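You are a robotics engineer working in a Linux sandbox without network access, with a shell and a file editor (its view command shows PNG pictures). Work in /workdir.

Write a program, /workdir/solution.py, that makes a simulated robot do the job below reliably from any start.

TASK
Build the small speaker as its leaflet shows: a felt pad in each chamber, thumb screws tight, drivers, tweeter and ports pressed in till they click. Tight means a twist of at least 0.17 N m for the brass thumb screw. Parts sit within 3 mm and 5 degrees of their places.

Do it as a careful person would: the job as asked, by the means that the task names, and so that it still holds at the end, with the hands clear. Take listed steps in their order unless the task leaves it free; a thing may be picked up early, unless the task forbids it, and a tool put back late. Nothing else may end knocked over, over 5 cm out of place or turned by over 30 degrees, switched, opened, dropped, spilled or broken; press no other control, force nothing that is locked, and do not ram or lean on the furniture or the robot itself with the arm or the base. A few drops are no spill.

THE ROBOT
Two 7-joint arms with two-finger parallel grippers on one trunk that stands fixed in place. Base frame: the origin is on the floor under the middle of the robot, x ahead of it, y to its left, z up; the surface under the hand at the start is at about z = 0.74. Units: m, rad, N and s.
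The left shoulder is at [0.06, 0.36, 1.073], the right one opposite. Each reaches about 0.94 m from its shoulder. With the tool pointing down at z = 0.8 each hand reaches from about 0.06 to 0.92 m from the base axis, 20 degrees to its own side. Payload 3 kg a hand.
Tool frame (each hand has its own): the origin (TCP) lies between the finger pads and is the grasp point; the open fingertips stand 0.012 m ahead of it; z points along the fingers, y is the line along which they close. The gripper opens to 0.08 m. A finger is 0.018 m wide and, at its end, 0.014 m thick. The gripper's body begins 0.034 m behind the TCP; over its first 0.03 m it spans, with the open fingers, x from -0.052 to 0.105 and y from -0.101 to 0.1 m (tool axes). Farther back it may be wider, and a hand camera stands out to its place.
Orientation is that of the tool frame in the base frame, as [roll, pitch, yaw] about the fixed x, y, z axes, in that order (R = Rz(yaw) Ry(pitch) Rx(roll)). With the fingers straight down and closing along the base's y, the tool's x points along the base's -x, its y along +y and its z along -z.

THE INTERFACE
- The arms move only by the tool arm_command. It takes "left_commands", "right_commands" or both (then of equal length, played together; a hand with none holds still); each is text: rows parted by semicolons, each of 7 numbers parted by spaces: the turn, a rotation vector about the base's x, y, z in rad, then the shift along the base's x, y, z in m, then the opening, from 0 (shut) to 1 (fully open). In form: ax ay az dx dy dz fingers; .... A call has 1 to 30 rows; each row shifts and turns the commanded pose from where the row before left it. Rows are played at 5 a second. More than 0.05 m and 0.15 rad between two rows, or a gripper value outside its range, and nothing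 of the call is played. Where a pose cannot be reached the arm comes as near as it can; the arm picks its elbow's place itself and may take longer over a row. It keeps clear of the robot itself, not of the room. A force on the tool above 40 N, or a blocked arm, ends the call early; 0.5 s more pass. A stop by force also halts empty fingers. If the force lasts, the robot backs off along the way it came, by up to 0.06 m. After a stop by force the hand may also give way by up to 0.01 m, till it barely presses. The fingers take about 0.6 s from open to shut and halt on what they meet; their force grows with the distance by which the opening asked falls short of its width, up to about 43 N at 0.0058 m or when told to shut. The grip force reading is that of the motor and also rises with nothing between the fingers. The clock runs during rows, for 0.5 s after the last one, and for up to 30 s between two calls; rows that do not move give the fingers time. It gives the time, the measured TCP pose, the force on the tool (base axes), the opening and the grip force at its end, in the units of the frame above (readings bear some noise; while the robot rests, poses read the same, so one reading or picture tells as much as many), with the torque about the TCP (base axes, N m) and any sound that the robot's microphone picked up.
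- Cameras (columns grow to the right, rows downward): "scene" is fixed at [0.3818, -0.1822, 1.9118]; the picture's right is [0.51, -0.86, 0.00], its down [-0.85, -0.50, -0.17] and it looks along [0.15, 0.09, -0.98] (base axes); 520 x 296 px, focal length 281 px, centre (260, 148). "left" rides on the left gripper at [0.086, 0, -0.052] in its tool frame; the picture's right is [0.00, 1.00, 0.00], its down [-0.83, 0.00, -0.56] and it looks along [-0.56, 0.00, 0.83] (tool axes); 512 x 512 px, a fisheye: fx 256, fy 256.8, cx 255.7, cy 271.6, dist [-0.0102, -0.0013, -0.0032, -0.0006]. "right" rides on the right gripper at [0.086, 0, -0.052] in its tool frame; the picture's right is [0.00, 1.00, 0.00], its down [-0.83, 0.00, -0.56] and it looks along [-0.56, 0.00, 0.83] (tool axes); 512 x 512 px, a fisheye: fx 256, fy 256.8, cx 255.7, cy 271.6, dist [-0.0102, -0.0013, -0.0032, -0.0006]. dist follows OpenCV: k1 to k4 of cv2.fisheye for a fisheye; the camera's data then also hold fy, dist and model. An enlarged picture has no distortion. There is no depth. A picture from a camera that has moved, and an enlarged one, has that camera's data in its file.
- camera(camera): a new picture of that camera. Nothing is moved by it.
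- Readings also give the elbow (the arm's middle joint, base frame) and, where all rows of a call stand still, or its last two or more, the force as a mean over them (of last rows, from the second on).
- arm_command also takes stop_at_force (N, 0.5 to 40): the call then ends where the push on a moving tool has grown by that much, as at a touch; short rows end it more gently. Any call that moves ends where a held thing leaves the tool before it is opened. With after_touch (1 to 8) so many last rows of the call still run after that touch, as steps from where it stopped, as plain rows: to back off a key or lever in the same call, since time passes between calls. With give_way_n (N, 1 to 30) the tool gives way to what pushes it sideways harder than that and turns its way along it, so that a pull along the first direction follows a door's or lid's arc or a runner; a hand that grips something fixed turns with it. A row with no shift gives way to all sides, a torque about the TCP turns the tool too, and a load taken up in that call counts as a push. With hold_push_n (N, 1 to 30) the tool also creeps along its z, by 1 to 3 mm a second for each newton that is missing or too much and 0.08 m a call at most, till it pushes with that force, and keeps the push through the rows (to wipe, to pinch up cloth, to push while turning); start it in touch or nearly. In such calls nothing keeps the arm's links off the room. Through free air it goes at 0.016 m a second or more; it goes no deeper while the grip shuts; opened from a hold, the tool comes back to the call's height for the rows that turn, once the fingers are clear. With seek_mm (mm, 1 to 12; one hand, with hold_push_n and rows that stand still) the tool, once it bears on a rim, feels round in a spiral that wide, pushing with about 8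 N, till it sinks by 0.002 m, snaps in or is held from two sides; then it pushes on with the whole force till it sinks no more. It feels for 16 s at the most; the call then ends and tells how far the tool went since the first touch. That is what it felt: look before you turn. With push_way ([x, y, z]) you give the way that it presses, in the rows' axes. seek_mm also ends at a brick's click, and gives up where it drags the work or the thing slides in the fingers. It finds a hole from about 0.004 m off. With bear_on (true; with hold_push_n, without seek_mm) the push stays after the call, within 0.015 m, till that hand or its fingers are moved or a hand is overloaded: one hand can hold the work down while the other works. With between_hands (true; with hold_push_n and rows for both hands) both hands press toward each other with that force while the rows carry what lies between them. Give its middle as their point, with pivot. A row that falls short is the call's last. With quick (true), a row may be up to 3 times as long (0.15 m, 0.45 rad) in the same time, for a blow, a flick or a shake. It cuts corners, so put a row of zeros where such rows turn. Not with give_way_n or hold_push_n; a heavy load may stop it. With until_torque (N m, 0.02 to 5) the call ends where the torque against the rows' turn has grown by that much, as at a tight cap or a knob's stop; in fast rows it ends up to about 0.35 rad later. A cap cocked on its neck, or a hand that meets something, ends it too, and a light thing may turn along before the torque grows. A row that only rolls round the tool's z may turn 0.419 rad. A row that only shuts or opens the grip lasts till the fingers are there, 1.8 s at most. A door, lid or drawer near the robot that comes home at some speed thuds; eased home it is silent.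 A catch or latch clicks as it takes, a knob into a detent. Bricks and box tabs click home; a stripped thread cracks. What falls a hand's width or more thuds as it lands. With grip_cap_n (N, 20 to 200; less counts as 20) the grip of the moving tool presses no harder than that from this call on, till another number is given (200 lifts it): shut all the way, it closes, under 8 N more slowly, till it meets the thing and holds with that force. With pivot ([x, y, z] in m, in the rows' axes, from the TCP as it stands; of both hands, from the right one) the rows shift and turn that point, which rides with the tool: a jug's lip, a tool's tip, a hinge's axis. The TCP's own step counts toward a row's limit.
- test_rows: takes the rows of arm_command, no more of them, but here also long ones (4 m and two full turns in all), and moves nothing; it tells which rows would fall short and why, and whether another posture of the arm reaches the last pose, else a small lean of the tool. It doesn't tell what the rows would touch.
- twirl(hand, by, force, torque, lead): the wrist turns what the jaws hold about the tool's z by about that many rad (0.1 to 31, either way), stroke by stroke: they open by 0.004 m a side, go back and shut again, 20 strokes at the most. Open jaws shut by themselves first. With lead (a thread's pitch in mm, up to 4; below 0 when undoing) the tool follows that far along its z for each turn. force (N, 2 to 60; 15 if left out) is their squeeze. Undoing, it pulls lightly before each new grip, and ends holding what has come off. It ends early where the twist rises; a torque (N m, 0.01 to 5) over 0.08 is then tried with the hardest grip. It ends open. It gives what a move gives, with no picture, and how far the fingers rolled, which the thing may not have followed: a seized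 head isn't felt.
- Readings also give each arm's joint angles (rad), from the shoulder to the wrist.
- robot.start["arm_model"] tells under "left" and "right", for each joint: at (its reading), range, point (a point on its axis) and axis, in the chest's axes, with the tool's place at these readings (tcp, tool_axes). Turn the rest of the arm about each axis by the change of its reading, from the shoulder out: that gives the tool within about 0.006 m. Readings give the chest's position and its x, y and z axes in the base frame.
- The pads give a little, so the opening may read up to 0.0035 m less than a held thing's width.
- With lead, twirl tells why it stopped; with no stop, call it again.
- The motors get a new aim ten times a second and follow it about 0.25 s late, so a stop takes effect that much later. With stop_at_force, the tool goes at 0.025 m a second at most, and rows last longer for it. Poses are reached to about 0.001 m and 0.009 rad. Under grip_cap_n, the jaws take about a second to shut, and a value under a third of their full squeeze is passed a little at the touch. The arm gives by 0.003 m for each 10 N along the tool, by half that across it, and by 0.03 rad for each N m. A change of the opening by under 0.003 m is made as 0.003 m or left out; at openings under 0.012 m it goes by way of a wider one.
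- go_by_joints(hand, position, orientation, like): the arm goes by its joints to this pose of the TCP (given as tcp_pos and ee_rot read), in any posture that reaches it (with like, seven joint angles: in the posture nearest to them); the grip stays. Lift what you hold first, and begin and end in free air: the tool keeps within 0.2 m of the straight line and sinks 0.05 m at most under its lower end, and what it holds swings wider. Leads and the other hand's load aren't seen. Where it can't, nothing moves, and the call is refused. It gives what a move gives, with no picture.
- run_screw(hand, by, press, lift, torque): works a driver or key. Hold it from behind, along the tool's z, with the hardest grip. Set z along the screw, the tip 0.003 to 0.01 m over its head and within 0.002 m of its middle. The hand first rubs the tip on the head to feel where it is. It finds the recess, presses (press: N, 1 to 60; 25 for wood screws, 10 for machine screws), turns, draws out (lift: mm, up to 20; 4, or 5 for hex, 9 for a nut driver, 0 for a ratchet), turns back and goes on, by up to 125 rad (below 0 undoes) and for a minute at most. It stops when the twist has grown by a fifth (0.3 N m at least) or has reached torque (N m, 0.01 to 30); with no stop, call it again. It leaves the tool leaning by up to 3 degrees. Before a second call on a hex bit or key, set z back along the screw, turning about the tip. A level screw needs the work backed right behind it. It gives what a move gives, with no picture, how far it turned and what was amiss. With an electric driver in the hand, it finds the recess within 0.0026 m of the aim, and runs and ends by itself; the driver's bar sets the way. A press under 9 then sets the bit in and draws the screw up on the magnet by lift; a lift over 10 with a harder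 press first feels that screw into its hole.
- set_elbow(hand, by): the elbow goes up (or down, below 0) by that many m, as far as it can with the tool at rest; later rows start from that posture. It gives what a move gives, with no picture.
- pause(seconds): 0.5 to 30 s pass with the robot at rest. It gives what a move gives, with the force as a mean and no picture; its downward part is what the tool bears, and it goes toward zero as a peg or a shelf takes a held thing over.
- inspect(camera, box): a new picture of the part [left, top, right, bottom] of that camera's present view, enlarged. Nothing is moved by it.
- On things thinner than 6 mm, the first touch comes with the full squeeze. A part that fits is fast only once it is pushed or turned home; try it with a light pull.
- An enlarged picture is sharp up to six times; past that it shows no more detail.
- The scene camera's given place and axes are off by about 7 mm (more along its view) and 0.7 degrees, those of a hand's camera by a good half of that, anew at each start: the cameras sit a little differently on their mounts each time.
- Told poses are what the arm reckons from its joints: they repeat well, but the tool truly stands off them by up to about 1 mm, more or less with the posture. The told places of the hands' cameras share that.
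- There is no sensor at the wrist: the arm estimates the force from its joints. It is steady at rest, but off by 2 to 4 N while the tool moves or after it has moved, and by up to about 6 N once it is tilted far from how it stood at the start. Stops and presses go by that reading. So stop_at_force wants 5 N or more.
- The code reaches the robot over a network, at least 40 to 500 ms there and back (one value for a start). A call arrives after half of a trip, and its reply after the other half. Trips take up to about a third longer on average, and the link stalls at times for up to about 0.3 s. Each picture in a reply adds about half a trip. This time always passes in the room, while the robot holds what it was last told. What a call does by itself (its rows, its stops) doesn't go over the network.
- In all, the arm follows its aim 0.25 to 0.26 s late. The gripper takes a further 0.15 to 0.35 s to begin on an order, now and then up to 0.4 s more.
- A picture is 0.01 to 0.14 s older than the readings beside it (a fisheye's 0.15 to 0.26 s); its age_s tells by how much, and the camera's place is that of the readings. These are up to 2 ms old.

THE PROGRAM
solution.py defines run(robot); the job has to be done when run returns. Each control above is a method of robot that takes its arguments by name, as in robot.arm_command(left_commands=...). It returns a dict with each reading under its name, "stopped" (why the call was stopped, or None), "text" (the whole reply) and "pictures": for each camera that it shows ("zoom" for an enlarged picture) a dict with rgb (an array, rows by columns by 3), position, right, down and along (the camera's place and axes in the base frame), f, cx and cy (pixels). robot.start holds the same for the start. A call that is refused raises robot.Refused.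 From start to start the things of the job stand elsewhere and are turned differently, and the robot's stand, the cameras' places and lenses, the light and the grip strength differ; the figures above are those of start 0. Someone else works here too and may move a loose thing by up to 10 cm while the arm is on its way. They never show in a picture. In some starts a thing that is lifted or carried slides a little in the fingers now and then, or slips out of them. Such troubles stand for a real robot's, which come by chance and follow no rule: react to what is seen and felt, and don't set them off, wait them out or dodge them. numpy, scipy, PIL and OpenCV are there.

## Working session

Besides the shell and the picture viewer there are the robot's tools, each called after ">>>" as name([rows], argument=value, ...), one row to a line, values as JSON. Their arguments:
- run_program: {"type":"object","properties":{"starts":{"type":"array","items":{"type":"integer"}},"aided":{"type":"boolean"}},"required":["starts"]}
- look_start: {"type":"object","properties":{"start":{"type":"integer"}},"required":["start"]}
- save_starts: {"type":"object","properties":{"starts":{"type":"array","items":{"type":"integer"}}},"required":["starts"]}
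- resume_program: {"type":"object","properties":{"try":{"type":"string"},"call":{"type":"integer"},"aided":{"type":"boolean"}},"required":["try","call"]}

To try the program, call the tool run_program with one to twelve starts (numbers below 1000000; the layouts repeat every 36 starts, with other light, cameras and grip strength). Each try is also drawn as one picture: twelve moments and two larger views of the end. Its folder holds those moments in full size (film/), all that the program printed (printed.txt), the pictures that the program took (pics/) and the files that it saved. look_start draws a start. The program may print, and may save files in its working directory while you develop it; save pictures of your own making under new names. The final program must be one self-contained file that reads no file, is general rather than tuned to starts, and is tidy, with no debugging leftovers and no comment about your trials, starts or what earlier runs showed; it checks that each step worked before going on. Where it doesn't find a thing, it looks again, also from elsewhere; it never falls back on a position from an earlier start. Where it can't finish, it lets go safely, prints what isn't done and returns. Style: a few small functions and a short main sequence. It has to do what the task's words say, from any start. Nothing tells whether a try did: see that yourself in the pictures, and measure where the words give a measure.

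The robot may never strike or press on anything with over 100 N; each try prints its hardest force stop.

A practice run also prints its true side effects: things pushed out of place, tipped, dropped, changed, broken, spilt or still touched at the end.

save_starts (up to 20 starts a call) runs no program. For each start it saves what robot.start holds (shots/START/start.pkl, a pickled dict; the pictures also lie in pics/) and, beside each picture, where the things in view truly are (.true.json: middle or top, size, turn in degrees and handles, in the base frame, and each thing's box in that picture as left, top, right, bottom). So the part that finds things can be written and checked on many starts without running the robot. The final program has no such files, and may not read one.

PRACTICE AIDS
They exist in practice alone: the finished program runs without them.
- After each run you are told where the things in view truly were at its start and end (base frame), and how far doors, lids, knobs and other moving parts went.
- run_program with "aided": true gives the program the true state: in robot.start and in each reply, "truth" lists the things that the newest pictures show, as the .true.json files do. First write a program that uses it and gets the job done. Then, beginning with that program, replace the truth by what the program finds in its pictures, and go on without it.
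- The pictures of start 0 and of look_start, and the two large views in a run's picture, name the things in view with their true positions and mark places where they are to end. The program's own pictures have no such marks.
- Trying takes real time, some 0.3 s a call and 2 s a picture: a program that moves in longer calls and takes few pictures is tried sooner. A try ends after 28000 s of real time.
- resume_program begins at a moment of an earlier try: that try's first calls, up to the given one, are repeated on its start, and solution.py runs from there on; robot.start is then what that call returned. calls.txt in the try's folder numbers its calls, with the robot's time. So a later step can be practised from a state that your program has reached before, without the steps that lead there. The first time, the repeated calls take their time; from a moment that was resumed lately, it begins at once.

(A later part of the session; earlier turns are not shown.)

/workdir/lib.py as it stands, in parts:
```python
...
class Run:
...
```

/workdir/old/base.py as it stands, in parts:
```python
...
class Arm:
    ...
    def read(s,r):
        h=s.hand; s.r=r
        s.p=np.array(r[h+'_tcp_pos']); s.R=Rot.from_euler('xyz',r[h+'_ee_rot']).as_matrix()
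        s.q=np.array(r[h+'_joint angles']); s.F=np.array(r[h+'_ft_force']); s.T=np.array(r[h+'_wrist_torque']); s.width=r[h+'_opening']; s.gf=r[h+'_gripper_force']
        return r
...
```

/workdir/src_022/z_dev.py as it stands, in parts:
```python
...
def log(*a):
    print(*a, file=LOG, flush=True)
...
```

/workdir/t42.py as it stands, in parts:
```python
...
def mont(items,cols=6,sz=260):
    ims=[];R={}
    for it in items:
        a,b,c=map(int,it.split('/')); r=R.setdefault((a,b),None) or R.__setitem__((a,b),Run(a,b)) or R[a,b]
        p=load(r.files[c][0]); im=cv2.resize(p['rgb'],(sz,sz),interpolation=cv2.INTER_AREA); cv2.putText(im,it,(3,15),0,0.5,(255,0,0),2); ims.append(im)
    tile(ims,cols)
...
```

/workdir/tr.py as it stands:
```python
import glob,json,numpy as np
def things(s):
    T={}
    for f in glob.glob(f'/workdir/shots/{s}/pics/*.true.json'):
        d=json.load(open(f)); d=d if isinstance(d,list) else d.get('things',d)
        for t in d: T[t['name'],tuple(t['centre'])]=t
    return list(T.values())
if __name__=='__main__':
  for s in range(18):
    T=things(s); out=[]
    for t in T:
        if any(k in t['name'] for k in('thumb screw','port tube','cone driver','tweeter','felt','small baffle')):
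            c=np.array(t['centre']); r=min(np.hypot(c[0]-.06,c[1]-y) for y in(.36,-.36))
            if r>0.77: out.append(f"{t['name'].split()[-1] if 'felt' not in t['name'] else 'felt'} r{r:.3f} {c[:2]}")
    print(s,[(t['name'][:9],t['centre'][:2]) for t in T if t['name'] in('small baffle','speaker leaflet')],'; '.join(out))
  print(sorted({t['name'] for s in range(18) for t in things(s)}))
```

```bash
cd /workdir && cat src/z_dev.py lib.py lg.sh lq.sh t42.py held.py t58.py t59.py build.sh; cat src/zz_late.py src/zz_late2.py
```

```text
# ======== dev only
import pickle, functools, traceback
np.set_printoptions(precision=4, suppress=True, linewidth=220)
LOG = open('log.txt', 'w')
def log(*a):
    print(*a, file=LOG, flush=True)
SPY = None
TN = {'felt pad': 'felt', 'thumb screw': 'brass thumb screw', 'driver': 'cone driver', 'tweeter': 'dome tweeter', 'port': 'port tube', 'brace': 'window brace', 'baffle': 'small baffle', 'cabinet': 'speaker cabinet'}
class Spy:
    def __init__(s, robot, n=0):
        s._r = robot; s.start = robot.start; s.Refused = robot.Refused; s.n = n; s.truth = robot.start.get('truth', []); s.all = {}; s.truths = {}
    def __getattr__(s, name):
        if name.startswith('_'): raise AttributeError(name)
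        def f(**kw):
            s.n += 1
            opts = {k: v for k, v in kw.items() if not k.endswith('_commands') and k not in ('like', 'orientation', 'position', 'hand')}
            try: r = getattr(s._r, name)(**kw)
            except s.Refused as e:
                log(f'  #{s.n} {name} {opts} REFUSED {e}'); raise
            if name in ('camera', 'inspect'):
                s.truth = r.get('truth', []); s.truths[s.n] = s.truth; pickle.dump(s.truths, open('truths.pkl', 'wb'))
                for t in s.truth: s.all[t['name'], tuple(t['centre'])] = t
                log(f'  #{s.n} {name} {kw["camera"]}'); return r
            extra = [l for l in r['text'].split('\n') if not l.startswith(('left_', 'right_', 'chest', 'time_s', 'left joints', 'right joints', 'stops so far'))]
            hs = [h for h in ('left', 'right') if kw.get('hand') == h or h + '_commands' in kw]
            extra = [l.split('; the commanded')[0].replace('the force on the tool changed by as much as was asked', 'TOUCH') for l in extra]
            rows = sum(v.count(';') + 1 for k, v in kw.items() if k.endswith('_commands'))
            st = ' '.join(f"{h[0].upper()} p{r[h+'_tcp_pos']} F{r[h+'_ft_force']} w{r[h+'_opening']} q7 {r[h+'_joint angles'][6]}" for h in hs if h + '_tcp_pos' in r)
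            log(f"  #{s.n} {name[:5]}{rows or ''} t{r.get('time_s')} {st} {opts or ''} {extra or ''}".replace(', ', ',') + ' || ' + ' '.join(str(r.get(h + '_joint angles')) + ' || rot' + str(r.get(h + '_ee_rot')) + ' g' + str(r.get(h + '_gripper_force')) + ' M' + str(r.get(h + '_wrist_torque')) for h in hs))
            return r
        return f
def show(T):
    return f"{T[:3,3].round(4)} yaw {np.degrees(heading(T[:3,0])):.1f} tilt {np.degrees(angle(T[:3,2],UP)):.0f}"
def vs(kind, T):
    c = at(T, kind.middle); tt = [t for t in SPY.truth if TN.get(kind.name, '?') in t['name'] and 'rack' not in t['name']]
    if not tt: return ''
    t = min(tt, key=lambda t: dist(t['centre'], c))
    return f"[err {np.round((c - t['centre']) * 1000, 1)} true tilt {t['tilt']} yaw {t['yaw']}]"
def wrap_fn(owner, name, after=None, before=None):
    fn = owner[name] if isinstance(owner, dict) else getattr(owner, name)
    @functools.wraps(fn)
    def g(*a, **k):
        t0 = time.process_time()
        if before: log(f'> {name}', before(*a, **k))
        try: r = fn(*a, **k)
        except (Mishap, Missing) as e:
            if not getattr(e, 'told', 0): log(f'!! {name}: {e}'); e.told = 1
            raise
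        if after: log(f'< {name} {time.process_time() - t0:.0f}s', after(r, *a, **k))
        return r
    owner.__setitem__(name, g) if isinstance(owner, dict) else setattr(owner, name, g)
KINDS = {k.name: k for k in (BRACE, FELT, BAFFLE, SCREW, DRIVER, TWEETER, PORT)}
def save_state(b, tag):
    d = dict(b.__dict__); d.pop('arms'); d['views'] = []
    d['leads'] = {k.name: v for k, v in b.leads.items()}; d['fitted'] = [(k.name, s) for k, s in b.fitted]
    pickle.dump(dict(bench=d, cams=[(a.camera.mount, a.camera.wood) for a in b.arms], start=FIRST, n=SPY.n, truth=list(SPY.all.values())), open(f'state_{tag}.pkl', 'wb'))
def load_state(b, st):
    d = dict(st['bench']); d['leads'] = {KINDS[k]: v for k, v in d['leads'].items()}; d['fitted'] = [(KINDS[k], s) for k, s in d['fitted']]
    b.__dict__.update(d)
    for a, (m, w) in zip(b.arms, st['cams']): a.camera.mount, a.camera.wood = m, w
G = globals()
lean = lambda T: f"lean {np.degrees(angle(T[:3,2],-UP)):.0f} cam {np.degrees(heading(T[:3,0])):.0f}"
wrap_fn(G, 'calibrate', after=lambda r, b, a, *_: f"{a.side} {a.camera.mount} {show(b.cabinet)} {vs(CABINET, b.cabinet)}")
wrap_fn(G, 'best_found', before=lambda k, f, n=1: f"{k.name} {[(round(float(m), 2), show(T)) for m, T in f[:n + 1]]}")
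wrap_fn(G, 'learn_bench', after=lambda r, b: f"low {b.low} blocks {[show(T) for T, _ in b.blocks]}")
wrap_fn(Bench, 'search', after=lambda r, b, k, *a: f"{k.name} " + ' | '.join(f"{m:.2f} {T[:3,3].round(3)} t{np.degrees(angle(T[:3,2],UP)):.0f}" for m, T in r[:6]))
wrap_fn(G, 'locate', after=lambda T, b, k: f"{show(T)} {vs(k, T)}")
wrap_fn(G, 'plan', after=lambda r, b, k, T, s: f"{r[0].side} final {r[1].final} w {r[1].width} {lean(T @ r[1].G)}" + (f" meet {r[2][1][:3,3].round(3)} giver {lean(r[2][1] @ r[1].G)} taker {lean(r[2][1] @ r[2][0].G)}" if r[2] else ''))
wrap_fn(G, 'fetch', before=lambda b, k, s: (save_state(b, SPY.n), f"===== {k.name} ({len(s)} to go) after call {SPY.n}")[1])
wrap_fn(G, 'sight', after=lambda r, b, a: f"{r} {show(b.cabinet)} {vs(BAFFLE if b.closed else CABINET, b.cabinet)}")
wrap_fn(Arm, 'check_load', after=lambda r, a, *_: f"{r} held {a.held[:3,3].round(4)} z {a.held[:3,2].round(3)} {vs(a.load, a.T @ a.held)}")
wrap_fn(G, 'slide', after=lambda r, v, o, T, a: f"merit {r[1]:.2f} moved {np.round((inv(a) @ r[0] - inv(a) @ T)[:3,3] * 1000, 1)} turned {np.degrees(angle(r[0][:3,2], T[:3,2])):.0f}")
wrap_fn(G, 'change_posture', before=lambda b, a, g: f'{a.side} {a.q}')
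wrap_fn(Arm, 'grasp', after=lambda r, a, k, T, g: f"held {a.held[:3,3].round(4)} z {a.held[:3,2].round(3)}")
for n in ('insert', 'hand_over', 'lay_down', 'free_hands', 'survey'): wrap_fn(G, n, before=lambda *a: '')
wrap_fn(G, 'finished', before=lambda b, k, s, f: s[:3, 3], after=lambda r, *a: r)
BEST = [0]
wrap_fn(Arm, 'check_load', before=lambda a, *_: BEST.__setitem__(0, -1) or '')
for cls in (Round, Plate):
    def logged(fit):
        def g(self, views, T, free, *a, **k):
            r = fit(self, views, T, free, *a, **k)
            who = traceback.extract_stack(limit=2)[0].name
            if who in ('pick', 'sight', 'hover') or who == 'check_load' and (r[1] > BEST[0] or BEST[0] < 0): BEST[0] = r[1]; log(f"  fit {who} {self.name} merit {r[1]:.2f} moved {np.round((r[0][:3,3] - T[:3,3]) * 1000, 1)} turned {np.degrees(rotvec(r[0][:3,:3] @ T[:3,:3].T)).round(1)} {vs(self, r[0])}")
            return r
        return g
    cls.fit = logged(cls.fit)
class Abort(Exception): pass
LIMIT = [7]
def count(fn):
    def g(*a):
        LIMIT[0] -= 1
        if LIMIT[0] < 0: save_state(a[0], SPY.n); raise Abort()
        return fn(*a)
    return g
free_hands = count(free_hands)
def progress(fn):
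    def g(*a):
        r = fn(*a)
        if r: LIMIT[0] = 6
        return r
    return g
finished = progress(finished)
real_run = run
def run(robot):
    global SPY, FIRST
    SPY = Spy(robot); FIRST = robot.start
    try: dev_run(SPY)
    except Abort: print('ABORT')
    except Exception:
        log(traceback.format_exc()); print(traceback.format_exc()[-120:])
dev_run = real_run
import glob,json,pickle,sys,os,warnings
from PIL import Image
for f in sorted(glob.glob('/workdir/src/[a-w]_*.py')): exec(compile(open(f).read(),f,'exec'))
np.set_printoptions(precision=4, suppress=True, linewidth=220)
def load(f):
    f=f.replace('.png','')
    p=json.load(open(f+'.json')); p['rgb']=np.array(Image.open(f+'.png').convert('RGB')); return p
def show(T):
    return f"{T[:3,3].round(4)} yaw {np.degrees(heading(T[:3,0])):.2f} z {T[:3,2].round(3)}"
def tile(ims,cols,out='m.png'):
    w=max(i.shape[1] for i in ims);h=max(i.shape[0] for i in ims)
    W=np.zeros((h*((len(ims)+cols-1)//cols),w*cols,3),np.uint8)
    for k,i in enumerate(ims):
        if i.ndim==2: i=np.dstack([i]*3)
        W[h*(k//cols):h*(k//cols)+i.shape[0],w*(k%cols):w*(k%cols)+i.shape[1]]=np.clip(i,0,255)
    Image.fromarray(W).save(out)
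def crop(v,rgb,point,half,n=100):
    "upright crop + function that maps 3d points into it"
    T=along(point,point-v.eye); im=cv2.remap(rgb,*[a.astype(np.float32).copy() for a in np.moveaxis(v.project(grid(T,half,half/n)),-1,0)],cv2.INTER_CUBIC)
    f=dist(point,v.eye)*n/half
    def to(P):
        c=(P-v.eye)@T[:3,:3]; return c[:,:2]/c[:,2:]*f+n
    return im,to

import re
class Run:
    "views and bench of a logged run, by call number"
    def __init__(s,run,start):
        s.d=f'/workdir/runs/{run:03d}_start{start}/' ; s.log=open(s.d+'log.txt').read().split('\n')
        fs=[f for f in sorted(glob.glob(s.d+'pics/*.png'),key=lambda f:int(os.path.basename(f).split('_')[0])) if not os.path.basename(f).startswith('000_')]
        s.calls=[];op={'left':.08,'right':.08};P={}
        for l in s.log:
            m=re.match(r'  #(\d+) (camera|inspect) (\w+)',l)
            if m: s.calls.append((int(m[1]),m[2],m[3],op[m[3]]))
            for h,w in re.findall(r' ([LR]) p\[[^]]*\] F\[[^]]*\] w([\d.]+)',l): op['left' if h=='L' else 'right']=float(w)
        s.files={c[0]:(f,)+c[1:] for c,f in zip(s.calls,fs)}
        s.states=sorted(int(f.split('_')[-1][:-4]) for f in glob.glob(s.d+'state_[0-9]*.pkl'))
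        s.at(0)
    def at(s,n):
        k=max([k for k in s.states if k<=n],default=s.states[0] if s.states else 'learn')
        s.st=st=pickle.load(open(s.d+f'state_{k}.pkl','rb'))
        class R: start=st['start']
        s.bench=b=Bench([Arm(R,'left'),Arm(R,'right')])
        K={k.name:k for k in (BRACE,FELT,BAFFLE,SCREW,DRIVER,TWEETER,PORT)}
        d=dict(st['bench']); d['leads']={K[k]:v for k,v in d['leads'].items()}; d['fitted']=[(K[k],x) for k,x in d['fitted']]
        b.__dict__.update(d)
        for a,(m,w) in zip(b.arms,st['cams']): a.camera.mount,a.camera.wood=m,w
        return b
    def view(s,n):
        f,ctl,side,w=s.files[n]; arm=s.bench.arms[side=='right']; p=load(f); v=View(p,arm.camera)
        if ctl=='camera': v.clear[415:]=0; T=v.told@inv(arm.perch)
        else:
            pos=[l for l in s.log if (m:=re.match(r'  #(\d+) .* [LR] p\[',l)) and int(m[1])<n and f' {side[0].upper()} p[' in l][-1]
            q=np.array(eval(pos.split(' || ')[1])); T=arm.chain.forward(q)[0]; T[:3,3]=v.told[:3,3]-T[:3,:3]@arm.perch[:3,3]
            m=re.search(r'rot(\[[^]]*\])',pos)
            if m: T=frame(eval(re.search(r'p(\[[^]]*\])',pos)[1]),Rotation.from_euler('xyz',eval(m[1])).as_matrix())
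        v=v.without(*(at(T,piece) for piece in hand(round(w,3))[:6])); v.rgb=p['rgb']; v.tool=T; v.arm=arm
        return v
    def truth(s,n):
        return pickle.load(open(s.d+'truths.pkl','rb'))[n]
def draw(v,pts,k=2,col=(0,255,0),im=None):
    im=cv2.resize(v.rgb,None,fx=k,fy=k,interpolation=cv2.INTER_CUBIC) if im is None else im
    for u in v.project(pts): cv2.circle(im,tuple((k*u+(k-1)/2).round().astype(int).tolist()),1,col,-1)
    return im
#!/bin/sh
# lg.sh run start [from [to]] : compact log
sed 's/ || .*//' /workdir/runs/$1_start$2/log.txt | grep -v "^ *[~^]\|^  File\|camera \(left\|right\)$\|inspect \(left\|right\)$" | sed "s/'//g; s/stop_at_force/saf/g; s/arm_c/a/" | awk -v a="${3:-0}" -v b="${4:-99999}" '{ if (match($0,/^  #[0-9]+/)) n=substr($0,4,RLENGTH-3)+0; if (n>=a && n<=b) print }' | cut -c1-${W:-260}
#!/bin/sh
# quiet log: without plain moves
/workdir/lg.sh "$@" | grep -v "^  #[0-9]* a[0-9]* [^{[]*\[[^]]*\] F\[[^]]*\] w[0-9.]* q7 [-0-9.]* *$" | grep -v "^> check_load\|^< sight\|^> free_h\|^> insert\|^    \|^< grasp" | sed 's/ turned \[[^]]*\]//; s/true tilt/tt/'
from lib import *
import sys
def mont(items,cols=6,sz=260):
    ims=[];R={}
    for it in items:
        a,b,c=map(int,it.split('/')); r=R.setdefault((a,b),None) or R.__setitem__((a,b),Run(a,b)) or R[a,b]
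        p=load(r.files[c][0]); im=cv2.resize(p['rgb'],(sz,sz),interpolation=cv2.INTER_AREA); cv2.putText(im,it,(3,15),0,0.5,(255,0,0),2); ims.append(im)
    tile(ims,cols)
if __name__=='__main__': mont(sys.argv[1:])
from lib import *
K={k.name:k for k in (BRACE,FELT,BAFFLE,SCREW,DRIVER,TWEETER,PORT)}
TN={'felt pad':'felt','thumb screw':'brass thumb screw','driver':'cone driver','tweeter':'dome tweeter','port':'port tube','brace':'window brace','baffle':'small baffle'}
def cases(run,start):
    r=Run(run,start); out=[]; held=None; ctx=''; call=0; kind=None
    E={'left':[],'right':[]}; side=None
    for l in r.log:
        if m:=re.match(r'  #\d+ (?:camera|inspect) (\w+)',l): side=m[1]
        if m:=re.match(r'< (?:sight \d+s True|calibrate).*err \[(.*?)\]',l): E[side].append(np.array(m[1].split(),float)/1000)
        if m:=re.match(r'  #(\d+) (inspect|camera)',l): call=int(m[1])
        if l.startswith('> hand_over'): ctx='H'
        if l.startswith('> insert'): ctx='I'
        if m:=re.match(r'> fetch ===== (.*?) \(',l): kind=K[m[1]]
        if l.startswith(('  fit check_load','< slide')): got=True
        if l.startswith('> check_load'): got=False
        if l.startswith('< check_load') and got: out.append(dict(run=run,start=start,call=call,kind=kind.name,ctx=ctx,held=held,side=side,off=E[side][-1] if ctx=='I' else np.median(E[side],0)))
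        if m:=re.match(r'< (grasp|check_load) .*held \[(.*?)\] z \[(.*?)\]',l):
            p,z=(np.array(m[i].split(),float) for i in (2,3)); held=(p,z)
    for c in out:
        r.at(c['call']); v=r.view(c['call']); kind=K[c['kind']]; p,z=c['held']; z=unit(z)
        x=unit(np.cross(Y,z)); c['held']=frame(p,np.c_[x,np.cross(z,x),z])
        tt=[t for t in r.truth(c['call']) if TN[kind.name] in t['name'] and 'rack' not in t['name']]
        t=min(tt,key=lambda t:dist(t['centre'],v.tool[:3,3])); c['truth']=at(inv(v.tool),t['centre']+c['off']); c['tilt']=t['tilt']
        c['file']=r.files[c['call']]; c['tool']=v.tool; c['mount']=v.camera.mount; c['wood']=v.camera.wood; c['cabinet']=r.bench.cabinet
    return out
def view_of(c):
    cam=Camera(); cam.mount,cam.wood=c['mount'],c['wood']; p=load(c['file'][0]); v=View(p,cam)
    if c['file'][1]=='camera': v.clear[415:]=0
    v=v.without(*(at(c['tool'],piece) for piece in hand(round(c['file'][3],3))[:6])); v.rgb=p['rgb']; return v
if __name__=='__main__':
    C=[]
    for d in sorted(glob.glob('runs/019_start*')+glob.glob('runs/02*_start*')):
        try: C+=cases(int(d[5:8]),int(d.split('start')[1]))
        except Exception as e: print(d,repr(e))
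    pickle.dump(C,open('held.pkl','wb'))
    for c in C:
        k=K[c['kind']]
        if 0: print(c['run'],c['start'],c['call'],k.name[:6],c['ctx'],'prior err',((at(c['held'],k.middle)-c['truth'])*1000).round(1),'tilt %.0f true %d'%(np.degrees(angle((c['tool']@c['held'])[:3,2],UP)),c['tilt']))
from held import *
C=[c for c in pickle.load(open('held.pkl','rb')) if c['kind']=='thumb screw' and c['ctx']=='I' and c['tilt']<3 and c['run']>=21]
def slopes_of(v,s):
    t=cv2.GaussianBlur(v.tint[...,::2].copy(),(0,0),s); return np.dstack([cv2.Sobel(t,-1,1,0),cv2.Sobel(t,-1,0,1)])*v.clear[...,None]*s/1.5
def merit(v,sl,e,g0=0.25):
    uv,n=v.project(e[None,:,:3]),v.normals(e); s=lookup(sl,uv)[0]
    a=np.linalg.norm(s[:,:2]*n[:,:1]+s[:,2:]*n[:,1:],axis=1)
    return (a/(a+g0)).sum()/(lookup(v.clear,uv).sum()+5)
def kind(p): 
    rh,hh,rc,hc,rs,L=p
    return Round('s',[('brass',0,rh,-hh,rh),('brass',-hh,rc,-hh-hc,rc),('brass',-hh-hc,rs,-L,rs)],(0,),(0,0))
V=[]
for c in C:
    v=view_of(c); T=c['tool']@c['held']; T=frame(at(c['tool'],c['truth'])+UP*0.016,rot(swing(T[:3,2],UP))@T[:3,:3]); V.append((c,v,slopes_of(v,2.5),T))
print(len(V))
def fitall(p,V):
    k=kind(p); ms=[];xs=[]
    for c,v,sl,T in V:
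        e=k.outline(T,v.eye); T0=T
        about=frame(T[:3,3],c['tool'][:3,:3])
        f=lambda x: merit(v,sl,turned(e,nudged(np.eye(4),x,about)))-0.01*(x[4]/0.03)**2
        x=max((x0+climb(lambda x:f(x0+x),np.array([.001,.001,.001,0,.02,0])) for x0 in [np.r_[a*.0015*np.array([.6,0,.8]),0,0,0] for a in (-1,0,1)]),key=f); ms.append(f(x)); xs.append(np.r_[c['tool'][:3,:3]@x[:3]*[0,0,1],x])
    return np.mean(ms),np.array(xs)*1000
if __name__=='__main__':
  p=np.array([.0106,.010,.006,.004,.0025,.032]); V=V[::2]
  best,xs=fitall(p,V); print(p,best,np.median(xs,0).round(1),xs.std(0).round(1),flush=True)
  for it in range(2):
    for i,d in ((1,.0005),(5,.001),(2,.0005),(3,.0005),(4,.0002)):
        for sg in (1,-1):
            while True:
                q=p.copy(); q[i]+=sg*d/(it+1); m,xs=fitall(q,V)
                if m>best: p,best=q,m; print(p*1000,round(best,4),np.median(xs,0).round(1)[2:],xs.std(0).round(1)[2:],flush=True)
                else: break
from held import *
name,ctx,blur,g0,wp=sys.argv[1],sys.argv[2],*map(float,sys.argv[3:6])
C=[c for c in pickle.load(open('held.pkl','rb')) if c['kind'].endswith(name) and c['ctx'] in ctx and c['run']>=21]
k=K[C[0]['kind']]
if k is SCREW: k=Round('s',[('brass',0,.0105,-.011,.0105),('brass',-.011,.0065,-.0148,.0065),('brass',-.0148,.0024,-.031,.0024)],(0,),(0,0))
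def slide2(view, outline, T, about):
    tint = cv2.GaussianBlur(view.tint[..., ::2].copy(), (0, 0), blur)
    slopes = np.dstack([cv2.Sobel(tint, -1, 1, 0), cv2.Sobel(tint, -1, 0, 1)]) * view.clear[..., None]*blur/1.5
    steps, sideways = np.linspace(-0.012, 0.012, 25), np.linspace(-0.0024,0.0024,5) - (inv(about) @ T)[1, 3]
    shifts, full = np.array(list(product(steps, sideways, steps))), len(outline(T, view.eye))
    def merits(shifts,turn):
        P = nudged(T, np.r_[0, 0, 0, 0, turn, 0], about)
        edges = outline(P, view.eye)
        uv, normal = view.project(edges[:, :3] + (shifts@about[:3,:3].T)[:, None]), view.normals(edges)
        slope = lookup(slopes, uv)
        across, whole = ((slope[..., :2] * normal[:, :1] + slope[..., 2:] * normal[:, 1:]) ** 2).sum(-1), (slope ** 2).sum(-1)
        merit = 1.8 * ((2 * across - whole) / (whole + g0)).sum(1) / (lookup(view.clear, uv).sum(1) + 0.3 * full)
        return merit - wp*(5.5 * np.linalg.norm(shifts[:,::2], axis=1) + 0.14 * abs(turn))
    turns=np.radians(range(-42, 43, 3)); M=np.array([merits(shifts,t) for t in turns]); i,j=np.unravel_index(M.argmax(),M.shape)
    fine=shifts[j]+np.array(list(product(np.linspace(-.0015,.0015,10),np.linspace(-.0008,.0008,5),np.linspace(-.0015,.0015,10)))); turns=turns[i]+np.radians(range(-3,4))
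    M=np.array([merits(fine,t) for t in turns]); i,j=np.unravel_index(M.argmax(),M.shape)
    return nudged(T,np.r_[fine[j],0,turns[i],0],about),M.max()
def err(c,T): return np.r_[(at(inv(c['tool'])@T,k.middle)-c['truth'])*1000, np.degrees(angle(T[:3,2],UP))-c['tilt']]
R=[]
for c in C:
    v=view_of(c); T=c['tool']@c['held']; T1,m=slide2(v,k.outline,T,c['tool']); R.append(np.r_[err(c,T),err(c,T1),m,1000*(inv(c["tool"])@T1)[1,3]])
R=np.array(R); bad=(np.linalg.norm(R[:,4:7],axis=1)>2.5)|(np.abs(R[:,7])>5)
print(sys.argv[1:],'n',len(R),'bad',bad.sum(),'mean',R[~bad,4:8].mean(0).round(1),'sd',R[~bad,4:8].std(0).round(1),'good merits',np.percentile(R[~bad,8],[0,10,50]).round(2))
for c,r in list(zip(np.array(C)[bad],R[bad]))[:14]: print('  ',c['run'],c['start'],c['call'],c['ctx'],r[:4].round().astype(int),r[4:8].round().astype(int),r[8].round(2))
if len(sys.argv)>6:
    for key in sorted({(c['run'],c['start'],c['side']) for c in C}): print(key,[round(float(r[9]),1) for c,r in zip(C,R) if (c['run'],c['start'],c['side'])==key and r[8]>0.7],end='; ')
#!/bin/sh
# build.sh [dev [extra]]
cd /workdir
if [ "$1" = dev ]; then cat src/[a-w]_*.py src/z_dev.py ${2:+src/zz_$2.py} > solution.py; else cat src/[a-w]_*.py > solution.py; fi
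python3 -c "import ast;ast.parse(open('solution.py').read())" && wc -l solution.py
def dev_run(robot):
    del LEAFLET_STEPS[:2]
    real_run(robot)
def dev_run(robot):
    del LEAFLET_STEPS[3]
    del LEAFLET_STEPS[:2]
    LIMIT[0] = 9
    real_run(robot)
```

```bash
cd /workdir && W=230 ./lq.sh 022 15 400 530 | head -90
```

```text
  fit sight baffle merit 0.91 moved [-4.1  2.   0.2] [err [-1.6  2.   0.2] tt 0 yaw 91.0]
  fit check_load thumb screw merit 0.90 moved [-3.   2.8 -0.1] [err [-2.7  3.5  0. ] tt 1 yaw 64.0]
  fit check_load thumb screw merit 0.91 moved [-4.7 -2.6 -0. ] [err [-3.   3.3  0.1] tt 1 yaw 64.0]
  fit check_load thumb screw merit 0.94 moved [-1.8  6.8  2.9] [err [-1.4  7.7 -3. ] tt 1 yaw 64.0]
< check_load 0s True held [-0.0011  0.0033  0.0014] z [ 0.038 -0.003 -0.999] [err [-2.7  3.5  0. ] tt 1 yaw 64.0]
  #404 a8 t1674.1 L p[0.5479,0.1898,0.8725] F[-1.3,0.9,1.8] w0.0207 q7 1.644 {saf: 8} [stopped in row 4 (left hand): TOUCH]
  #405 a2 t1677.2 L p[0.5474,0.1899,0.861] F[-1.8,2.2,0.7] w0.0207 q7 1.648 {hold_push_n: 8,seek_mm: 4,push_way: [0,0,-1]} [the left tool went since the first touch: [-0.0006,0.0001,-0.0116],stopped in row 2 (left hand): it sank a
> finished [0.131 0.041 0.019]
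  fit sight baffle merit 0.87 moved [0.5 0.1 0. ] [err [-2.1  2.1  0. ] tt 0 yaw 91.0]
  fit hover thumb screw merit 0.96 moved [-0.   1.1 -0. ] [err [-2.1  2.6 -0.2] tt 0 yaw 65.0]
  #411 a8 t1687.2 L p[0.5452,0.191,0.8607] F[-0.8,2.4,2.9] w0.0336 q7 1.693 {saf: 8} 
  #412 twirl t1755.8 L p[0.542,0.189,0.8587] F[-1.6,1.8,0.6] w0.0327 q7 -3.391 {by: 31,force: 60,torque: 0.22,lead: 0.8} [fingers rolled: 21.118,strokes: 7]
  #413 twirl t1829.1 L p[0.5382,0.1882,0.857] F[-1.4,1.8,-0.5] w0.0327 q7 -1.812 {by: 31,force: 60,torque: 0.22,lead: 0.8} [fingers rolled: 14.835,strokes: 7,stopped: the twist at the wrist rose to the torque asked for]
< finished 1s True
> fetch ===== thumb screw (1 to go) after call 413
< search 2s thumb screw 0.85 [ 0.478 -0.243  0.751] t90 | 0.48 [ 0.399 -0.301  0.74 ] t180 | 0.29 [ 0.486 -0.235  0.751] t90 | -0.10 [0.547 0.12  0.851] t90
< locate 3s [ 0.4776 -0.2434  0.751 ] yaw -135.0 tilt 90 [err [-0.  -0.3  0. ] tt 90 yaw 49.0]
< plan 0s left final False w 0.005 lean 0 cam 49 meet [ 0.44  -0.1    0.873] giver lean 45 cam 90 taker lean 45 cam -90
  fit pick thumb screw merit 0.92 moved [-2.6 -0.4  0. ] [err [-2.6 -0.6  0. ] tt 90 yaw 49.0]
  #426 a10 t1873.6 L p[0.4922,-0.2229,0.7543] F[-2.8,1.2,1.1] w0.0246 q7 -0.99 {saf: 8} 
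> hand_over 
  fit check_load thumb screw merit 0.22 moved [-2.  -0.5  0.5] [err [-1.5 -1.6  1.7] tt 45 yaw 100.0]
  fit check_load thumb screw merit 0.23 moved [-2.2 -5.   5. ] [err [-1.6 -1.9  2. ] tt 45 yaw 100.0]
  fit check_load thumb screw merit 0.25 moved [-1.4 -4.3  8.5] [err [-0.8 -9.6  5.4] tt 45 yaw 100.0]
< check_load 0s False held [-0.027   0.0006  0.0036] z [-1.    -0.     0.003] [err [ 0.6 -1.1  1.2] tt 45 yaw 100.0]
  #433 a8 t1892.4 R p[0.44,-0.1001,0.8754] F[0.1,-2.1,-2.7] w0.0423 q7 -2.464 {saf: 8} 
> change_posture left [-0.813  0.848  1.25   2.559 -0.674  0.045 -0.696]
  #441 go_by t1906.0 L p[0.379,0.0121,0.882] F[-0.2,0.6,0.5] w0.0252 q7 -0.946  
  #442 go_by t1908.0 L p[0.4156,0.045,0.8969] F[-2.0,2.4,-0.1] w0.0252 q7 -1.307  
  #443 go_by t1910.1 L p[0.4393,0.0064,1.097] F[-1.1,1.5,-0.8] w0.0252 q7 -1.679  
  fit sight baffle merit 1.00 moved [-2.9 -0.3  0.7] [err [1.  0.8 0.7] tt 0 yaw 92.0]
  fit check_load thumb screw merit 0.93 moved [ 0.1  1.3 -0.4] [err [1.1 0.9 1.3] tt 0 yaw -50.0]
  fit check_load thumb screw merit 0.94 moved [ 3.5 -4.4 -0.8] [err [1.2 0.5 1. ] tt 0 yaw -50.0]
  fit check_load thumb screw merit 0.98 moved [-1.7  3.7 -2.8] [err [ 2.5 -2.1 -1.1] tt 0 yaw -50.0]
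  fit check_load thumb screw merit 0.98 moved [ 1.5 -1.7  2.9] [err [ 2.6 -2.3 -1.4] tt 0 yaw -50.0]
< check_load 0s True held [0.0034 0.0012 0.0024] z [ 0.027  0.001 -1.   ] [err [1.1 0.9 1.3] tt 0 yaw -50.0]
  #451 a8 t1932.9 R p[0.5516,-0.0759,0.8632] F[2.0,-1.4,-0.8] w0.0207 q7 1.227 {saf: 8} [stopped in row 8 (right hand): TOUCH]
> finished [-0.131  0.041  0.019]
  fit sight baffle merit 0.88 moved [-0.1  0.1  0.6] [err [0.9 0.9 0.6] tt 0 yaw 92.0]
  fit hover thumb screw merit 0.95 moved [ 1.2 -1.1 -0. ] [err [ 1.1 -0.9  0.5] tt 0 yaw -49.0]
  #457 a8 t1942.9 R p[0.5511,-0.0745,0.8613] F[-0.7,-1.7,-3.3] w0.0336 q7 1.309 {saf: 8} 
  #458 twirl t2008.8 R p[0.5512,-0.0751,0.8609] F[1.5,-1.0,-2.4] w0.0327 q7 2.07 {by: 31,force: 60,torque: 0.22,lead: 0.8} [fingers rolled: 16.581,strokes: 6]
  #459 twirl t2073.4 R p[0.5504,-0.076,0.8614] F[1.2,-1.5,-1.6] w0.0333 q7 2.075 {by: 31,force: 60,torque: 0.22,lead: 0.8} [fingers rolled: 15.533,strokes: 6]
  #460 twirl t2111.2 R p[0.5512,-0.0757,0.8619] F[-0.2,-1.7,-1.6] w0.0324 q7 -0.946 {by: 31,force: 60,torque: 0.22,lead: 0.8} [fingers rolled: 3.84,strokes: 4,stopped: the twist at the wrist rose to the torque asked for]
< finished 0s True
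> fetch ===== driver (2 to go) after call 460
< search 27s driver 0.82 [ 0.714 -0.159  0.772] t76 | 0.69 [ 0.393 -0.017  0.783] t0 | 0.65 [ 0.407 -0.294  0.783] t0 | 0.15 [0.594 0.287 0.724] t173 | -0.06 [0.74  0.398 0.724] t159 | -0.07 [0.7   0.289 0.723] t162
< search 5s driver 0.56 [ 0.697 -0.171  0.741] t180 | 0.44 [ 0.573 -0.018  0.872] t76 | 0.39 [ 0.573 -0.015  0.868] t36 | 0.17 [ 0.581 -0.045  0.872] t76 | 0.13 [ 0.586 -0.033  0.863] t54 | 0.10 [ 0.63  -0.083  0.772] t76
< locate 33s [ 0.6972 -0.1713  0.741 ] yaw 180.0 tilt 180 [err [290.3 122.7   0.5] tt 0 yaw -59.0]
< plan 1s right final False w 0.044 lean 0 cam 165 meet [ 0.42  -0.1    0.908] giver lean 90 cam 106 taker lean 90 cam -180
  fit pick driver merit -0.02 moved [-1.1  7.5  0. ] [err [289.1 130.2   0.5] tt 0 yaw -59.0]
!! fetch: the driver is no longer there
> fetch ===== driver (2 to go) after call 469
< search 9s driver 0.47 [ 0.698 -0.172  0.741] t180 | 0.37 [ 0.567 -0.036  0.872] t76 | 0.27 [ 0.582 -0.048  0.872] t76 | 0.20 [ 0.585 -0.325  0.772] t76 | 0.12 [ 0.63  -0.084  0.772] t76 | 0.05 [ 0.566 -0.016  0.855] t0
< locate 11s [ 0.6976 -0.1724  0.741 ] yaw 180.0 tilt 180 [err [290.6 121.6   0.5] tt 0 yaw -59.0]
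< plan 1s right final False w 0.044 lean 0 cam 165 meet [0.42  0.14  0.898] giver lean 90 cam 180 taker lean 90 cam -180
  fit pick driver merit -0.02 moved [-0.8 11.6  0. ] [err [289.9 133.2   0.5] tt 0 yaw -59.0]
!! fetch: the driver is no longer there
> fetch ===== driver (2 to go) after call 478
< search 9s driver 0.47 [ 0.572 -0.015  0.858] t34 | 0.37 [ 0.566 -0.038  0.872] t76 | 0.36 [ 0.698 -0.172  0.741] t180 | 0.28 [ 0.582 -0.048  0.872] t76 | 0.18 [ 0.631 -0.07   0.772] t76 | 0.15 [ 0.6   -0.331  0.741] t180
< locate 11s [ 0.5717 -0.0147  0.858 ] yaw 5.1 tilt 34 [err [189.1  -4.   78.3] tt 0 yaw 68.0]
< plan 7s right final False w 0 lean 12 cam 165
  fit pick driver merit 0.02 moved [ 14.3 -17.5   0. ] [err [197.   -3.6  78.3] tt 0 yaw 68.0]
!! fetch: the driver is no longer there
> finished [-0.074  0.     0.01 ]
  fit sight baffle merit 1.00 moved [ 0.1 -1.3  0.4] [err [-0.   0.6  0.4] tt 0 yaw 93.0]
  fit hover driver merit -0.12 moved [ 0.9 -2.2 -0. ] [err [196.7  -0.5  66.9] tt 0 yaw 68.0]
< finished 0s False
> fetch ===== driver (2 to go) after call 491
< search 6s driver 0.47 [0.58  0.133 0.807] t173 | 0.42 [ 0.588 -0.015  0.806] t166 | 0.37 [0.581 0.079 0.814] t90 | 0.36 [ 0.708 -0.167  0.772] t76 | 0.11 [0.574 0.074 0.872] t76
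< locate 8s [0.5805 0.1329 0.8074] yaw 179.8 tilt 173 [err [185.5 148.5  66.8] tt 0 yaw 68.0]
< plan 8s left final False w 0 lean 0 cam -120
> change_posture right [ 0.497  0.464 -0.101  1.641  0.056  1.04   0.382]
  #500 go_by t2272.6 R p[0.6782,-0.0913,0.9889] F[1.8,-1.8,-0.4] w0.0693 q7 0.408  
  fit pick driver merit 0.53 moved [-0.9  3.9  0. ] [err [184.7 152.2  66.8] tt 0 yaw 68.0]
  #506 a10 t2293.3 L p[0.5773,0.1336,0.8526] F[-0.8,1.1,2.3] w0.054 q7 1.613 {saf: 8} 
!! grasp: the grip on the driver failed
> finished [0.074 0.    0.01 ]
  fit sight baffle merit 0.97 moved [-1.9  1.2 -0. ] [err [-2.   1.8 -0. ] tt 0 yaw 93.0]
  fit hover driver merit -0.20 moved [-8.1 10.9  0. ] [err [178.2 161.5  66.4] tt 0 yaw 68.0]
< finished 0s False
> fetch ===== driver (2 to go) after call 513
< search 6s driver 0.52 [ 0.599 -0.027  0.821] t84 | 0.46 [0.578 0.133 0.809] t178 | -0.02 [0.577 0.05  0.841] t180
< locate 8s [ 0.5992 -0.0266  0.8211] yaw 40.1 tilt 84 [err [190.8   5.3  57. ] tt 0 yaw 68.0]
< plan 6s right final False w 0 lean 0 cam 120
  fit pick driver merit 0.00 moved [0. 0. 0.] [err [190.8   5.3  57. ] tt 0 yaw 68.0]
!! fetch: the driver is no longer there
```

```bash
cd /workdir && cat > t60.py <<'E'
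import glob,re,numpy as np,collections
R=collections.defaultdict(list)
for d in sorted(glob.glob('runs/021_start*')+glob.glob('runs/022_start*')):
    L=open(d+'/log.txt').read().split('\n'); last=None
    for l in L:
        if m:=re.match(r'  #(\d+)',l): n=int(m[1])
        if m:=re.match(r'< search \d+s ([a-z ]+) (.*)',l): last=(m[1].strip(),[(float(a),np.array(b.split(),float),int(c)) for a,b,c in re.findall(r'(-?[\d.]+) \[(.*?)\] t(\d+)',m[2])])
        if m:=re.match(r'< locate \d+s \[(.*?)\] yaw \S+ tilt (\d+) (?:\[err \[(.*?)\] true tilt (\d+))?',l):
            p=np.array(m[1].split(),float); c=min(last[1],key=lambda c:np.linalg.norm(c[1]-p))
            e=np.linalg.norm(np.array(m[3].split(),float)) if m[3] else 999
            R[last[0]].append((c[0],e,int(m[2]),int(m[4] or -1),d[5:8]+'/'+d.split('start')[1]+f'/{n}'))
for k,v in R.items():
    ok=[x for x in v if x[1]<5 and min(abs(x[2]-x[3]),abs(180-x[2]-x[3]) if k in('felt pad','brace') else 999)<12]
    print(k,len(v),'true merits',np.percentile([x[0] for x in ok],[0,5,10,25,50]).round(2), 'low',[(x[0],x[4]) for x in sorted(ok)[:4]])
    print('   bad',[(x[0],round(float(x[1])),x[2],x[3],x[4]) for x in v if x not in ok])
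E
python3 t60.py; python3 t42.py 22/15/462 22/15/464 22/15/466 22/15/469
```

```text
brace 46 true merits [0.59 0.65 0.67 0.77 0.8 ] low [(0.59, '022/1/79'), (0.65, '022/1/66'), (0.65, '021/7/68'), (0.67, '022/1/40')]
   bad [(0.61, 11, 11, 90, '021/2/89'), (0.5, 100, 0, 90, '021/2/104'), (0.52, 270, 0, 0, '021/2/144'), (0.55, 290, 90, 90, '021/2/151')]
felt pad 80 true merits [0.82 0.88 0.89 0.92 0.95] low [(0.82, '022/10/139'), (0.86, '022/1/134'), (0.87, '022/10/153'), (0.87, '021/7/150')]
   bad [(0.76, 87, 98, 0, '021/4/142')]
baffle 20 true merits [1.05 1.06 1.06 1.06 1.06] low [(1.05, '022/1/195'), (1.06, '022/16/157'), (1.06, '022/17/153'), (1.06, '021/13/253')]
   bad []
thumb screw 106 true merits [0.53 0.62 0.68 0.79 0.84] low [(0.53, '022/15/266'), (0.55, '022/4/248'), (0.57, '022/0/326'), (0.58, '022/4/287')]
   bad [(0.65, 18, 0, 90, '022/12/474'), (0.7, 6, 0, 5, '022/4/316'), (0.86, 3, 69, 90, '022/9/293'), (0.76, 3, 69, 90, '022/9/306'), (0.69, 18, 127, 90, '022/9/427'), (0.48, 132, 69, 90, '022/9/440'), (0.49, 139, 73, 90, '022/9/449'), (0.83, 3, 69, 90, '022/9/464'), (0.82, 3, 69, 90, '022/9/471'), (0.78, 3, 69, 90, '022/9/478')]
driver 24 true merits [0.8  0.82 0.83 0.85 0.86] low [(0.8, '021/6/587'), (0.82, '022/12/563'), (0.83, '022/2/425'), (0.83, '022/2/455')]
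   bad [(0.56, 315, 180, 0, '022/15/466'), (0.47, 315, 180, 0, '022/15/475'), (0.47, 205, 34, 0, '022/15/484'), (0.47, 247, 173, 0, '022/15/497'), (0.52, 199, 84, 0, '022/15/519')]
tweeter 17 true merits [0.85 0.88 0.91 0.92 0.98] low [(0.85, '022/17/502'), (0.92, '022/16/416'), (0.92, '022/0/576'), (0.93, '021/13/677')]
   bad [(0.76, 4, 0, 18, '021/6/636'), (0.65, 872, 8, 66, '022/1/581'), (0.78, 217, 0, 66, '022/1/603'), (0.54, 218, 6, 66, '022/1/673'), (0.55, 880, 67, 66, '022/1/747'), (0.53, 803, 67, 66, '022/1/821'), (0.56, 884, 67, 66, '022/1/887')]
port 45 true merits [0.77 0.78 0.8  0.84 0.88] low [(0.77, '021/13/899'), (0.78, '022/2/564'), (0.78, '022/2/608'), (0.8, '021/13/886')]
   bad [(0.65, 814, 180, 83, '021/13/759'), (0.77, 812, 180, 83, '021/6/698'), (0.63, 815, 180, 83, '021/6/711'), (0.57, 404, 180, 0, '022/12/725')]Traceback (most recent call last):
  File "/workdir/t42.py", line 9, in <module>
    if __name__=='__main__': mont(sys.argv[1:])
                             ~~~~^^^^^^^^^^^^^^
  File "/workdir/t42.py", line 7, in mont
    p=load(r.files[c][0]); im=cv2.resize(p['rgb'],(sz,sz),interpolation=cv2.INTER_AREA); cv2.putText(im,it,(3,15),0,0.5,(255,0,0),2); ims.append(im)
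           ~~~~~~~^^^
KeyError: 469
```

```bash
cd /workdir && cat > t61.py <<'E'
from t42 import *
# t61.py run start from to : all pictures in a range
a,b,c,d=map(int,sys.argv[1:5]); r=Run(a,b); ks=[k for k in r.files if c<=k<=d]; print(ks)
mont([f'{a}/{b}/{k}' for k in ks],cols=int(sys.argv[5]) if len(sys.argv)>5 else 4,sz=int(sys.argv[6]) if len(sys.argv)>6 else 380)
E
python3 t61.py 22 15 461 470; python3 -c "
from tr import *
for t in things(15): print(t)" | cut -c1-150 | head -40
```

```text
[462, 464, 466, 468]
{'name': 'small speaker cabinet', 'centre': [0.596, 0.055, 0.79], 'size': [0.32, 0.14, 0.1], 'yaw': -91.0, 'tilt': 0, 'foot_top_z': [0.74, 0.84], 'box
{'name': 'window brace', 'centre': [0.421, 0.295, 0.787], 'size': [0.103, 0.009, 0.076], 'yaw': -101.0, 'tilt': 0, 'foot_top_z': [0.749, 0.825], 'box'
{'name': 'window brace', 'centre': [0.472, 0.285, 0.787], 'size': [0.103, 0.009, 0.076], 'yaw': -101.0, 'tilt': 0, 'foot_top_z': [0.749, 0.825], 'box'
{'name': 'felt pad', 'centre': [0.597, 0.29, 0.75], 'size': [0.054, 0.054, 0.02], 'yaw': 65.0, 'tilt': 0, 'foot_top_z': [0.74, 0.76], 'box': [283, 208
{'name': 'felt pad', 'centre': [0.696, 0.291, 0.75], 'size': [0.054, 0.054, 0.02], 'yaw': 52.0, 'tilt': 0, 'foot_top_z': [0.74, 0.76], 'box': [281, 26
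{'name': 'felt pad', 'centre': [0.736, 0.393, 0.75], 'size': [0.054, 0.054, 0.02], 'yaw': -159.0, 'tilt': 0, 'foot_top_z': [0.74, 0.76], 'box': [330, 
{'name': 'small baffle', 'centre': [0.75, 0.04, 0.768], 'size': [0.304, 0.124, 0.012], 'yaw': -90.0, 'tilt': 0, 'foot_top_z': [0.762, 0.774], 'box': [
{'name': 'brass thumb screw', 'centre': [0.632, -0.22, 0.751], 'size': [0.022, 0.022, 0.032], 'yaw': -140.0, 'tilt': 90, 'foot_top_z': [0.74, 0.762], 
{'name': 'brass thumb screw', 'centre': [0.877, -0.285, 0.751], 'size': [0.022, 0.022, 0.032], 'yaw': 50.0, 'tilt': 90, 'foot_top_z': [0.74, 0.762], '
{'name': 'brass thumb screw', 'centre': [0.473, -0.012, 0.751], 'size': [0.022, 0.022, 0.032], 'yaw': 42.0, 'tilt': 90, 'foot_top_z': [0.74, 0.762], '
{'name': 'brass thumb screw', 'centre': [0.488, -0.231, 0.751], 'size': [0.022, 0.022, 0.032], 'yaw': 49.0, 'tilt': 90, 'foot_top_z': [0.74, 0.762], '
{'name': 'cone driver', 'centre': [0.393, -0.017, 0.762], 'size': [0.06, 0.06, 0.045], 'yaw': 68.0, 'tilt': 0, 'foot_top_z': [0.74, 0.785], 'box': [76
{'name': 'cone driver', 'centre': [0.407, -0.294, 0.762], 'size': [0.06, 0.06, 0.045], 'yaw': -59.0, 'tilt': 0, 'foot_top_z': [0.74, 0.785], 'box': [-
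{'name': 'dome tweeter', 'centre': [0.558, -0.423, 0.753], 'size': [0.046, 0.046, 0.027], 'yaw': 41.0, 'tilt': 0, 'foot_top_z': [0.74, 0.767], 'box': 
{'name': 'port tube', 'centre': [0.693, -0.154, 0.755], 'size': [0.034, 0.034, 0.051], 'yaw': 6.0, 'tilt': 83, 'foot_top_z': [0.735, 0.775]}
{'name': 'port tube', 'centre': [0.608, -0.325, 0.755], 'size': [0.034, 0.034, 0.051], 'yaw': -61.0, 'tilt': 83, 'foot_top_z': [0.735, 0.775], 'box': 
```

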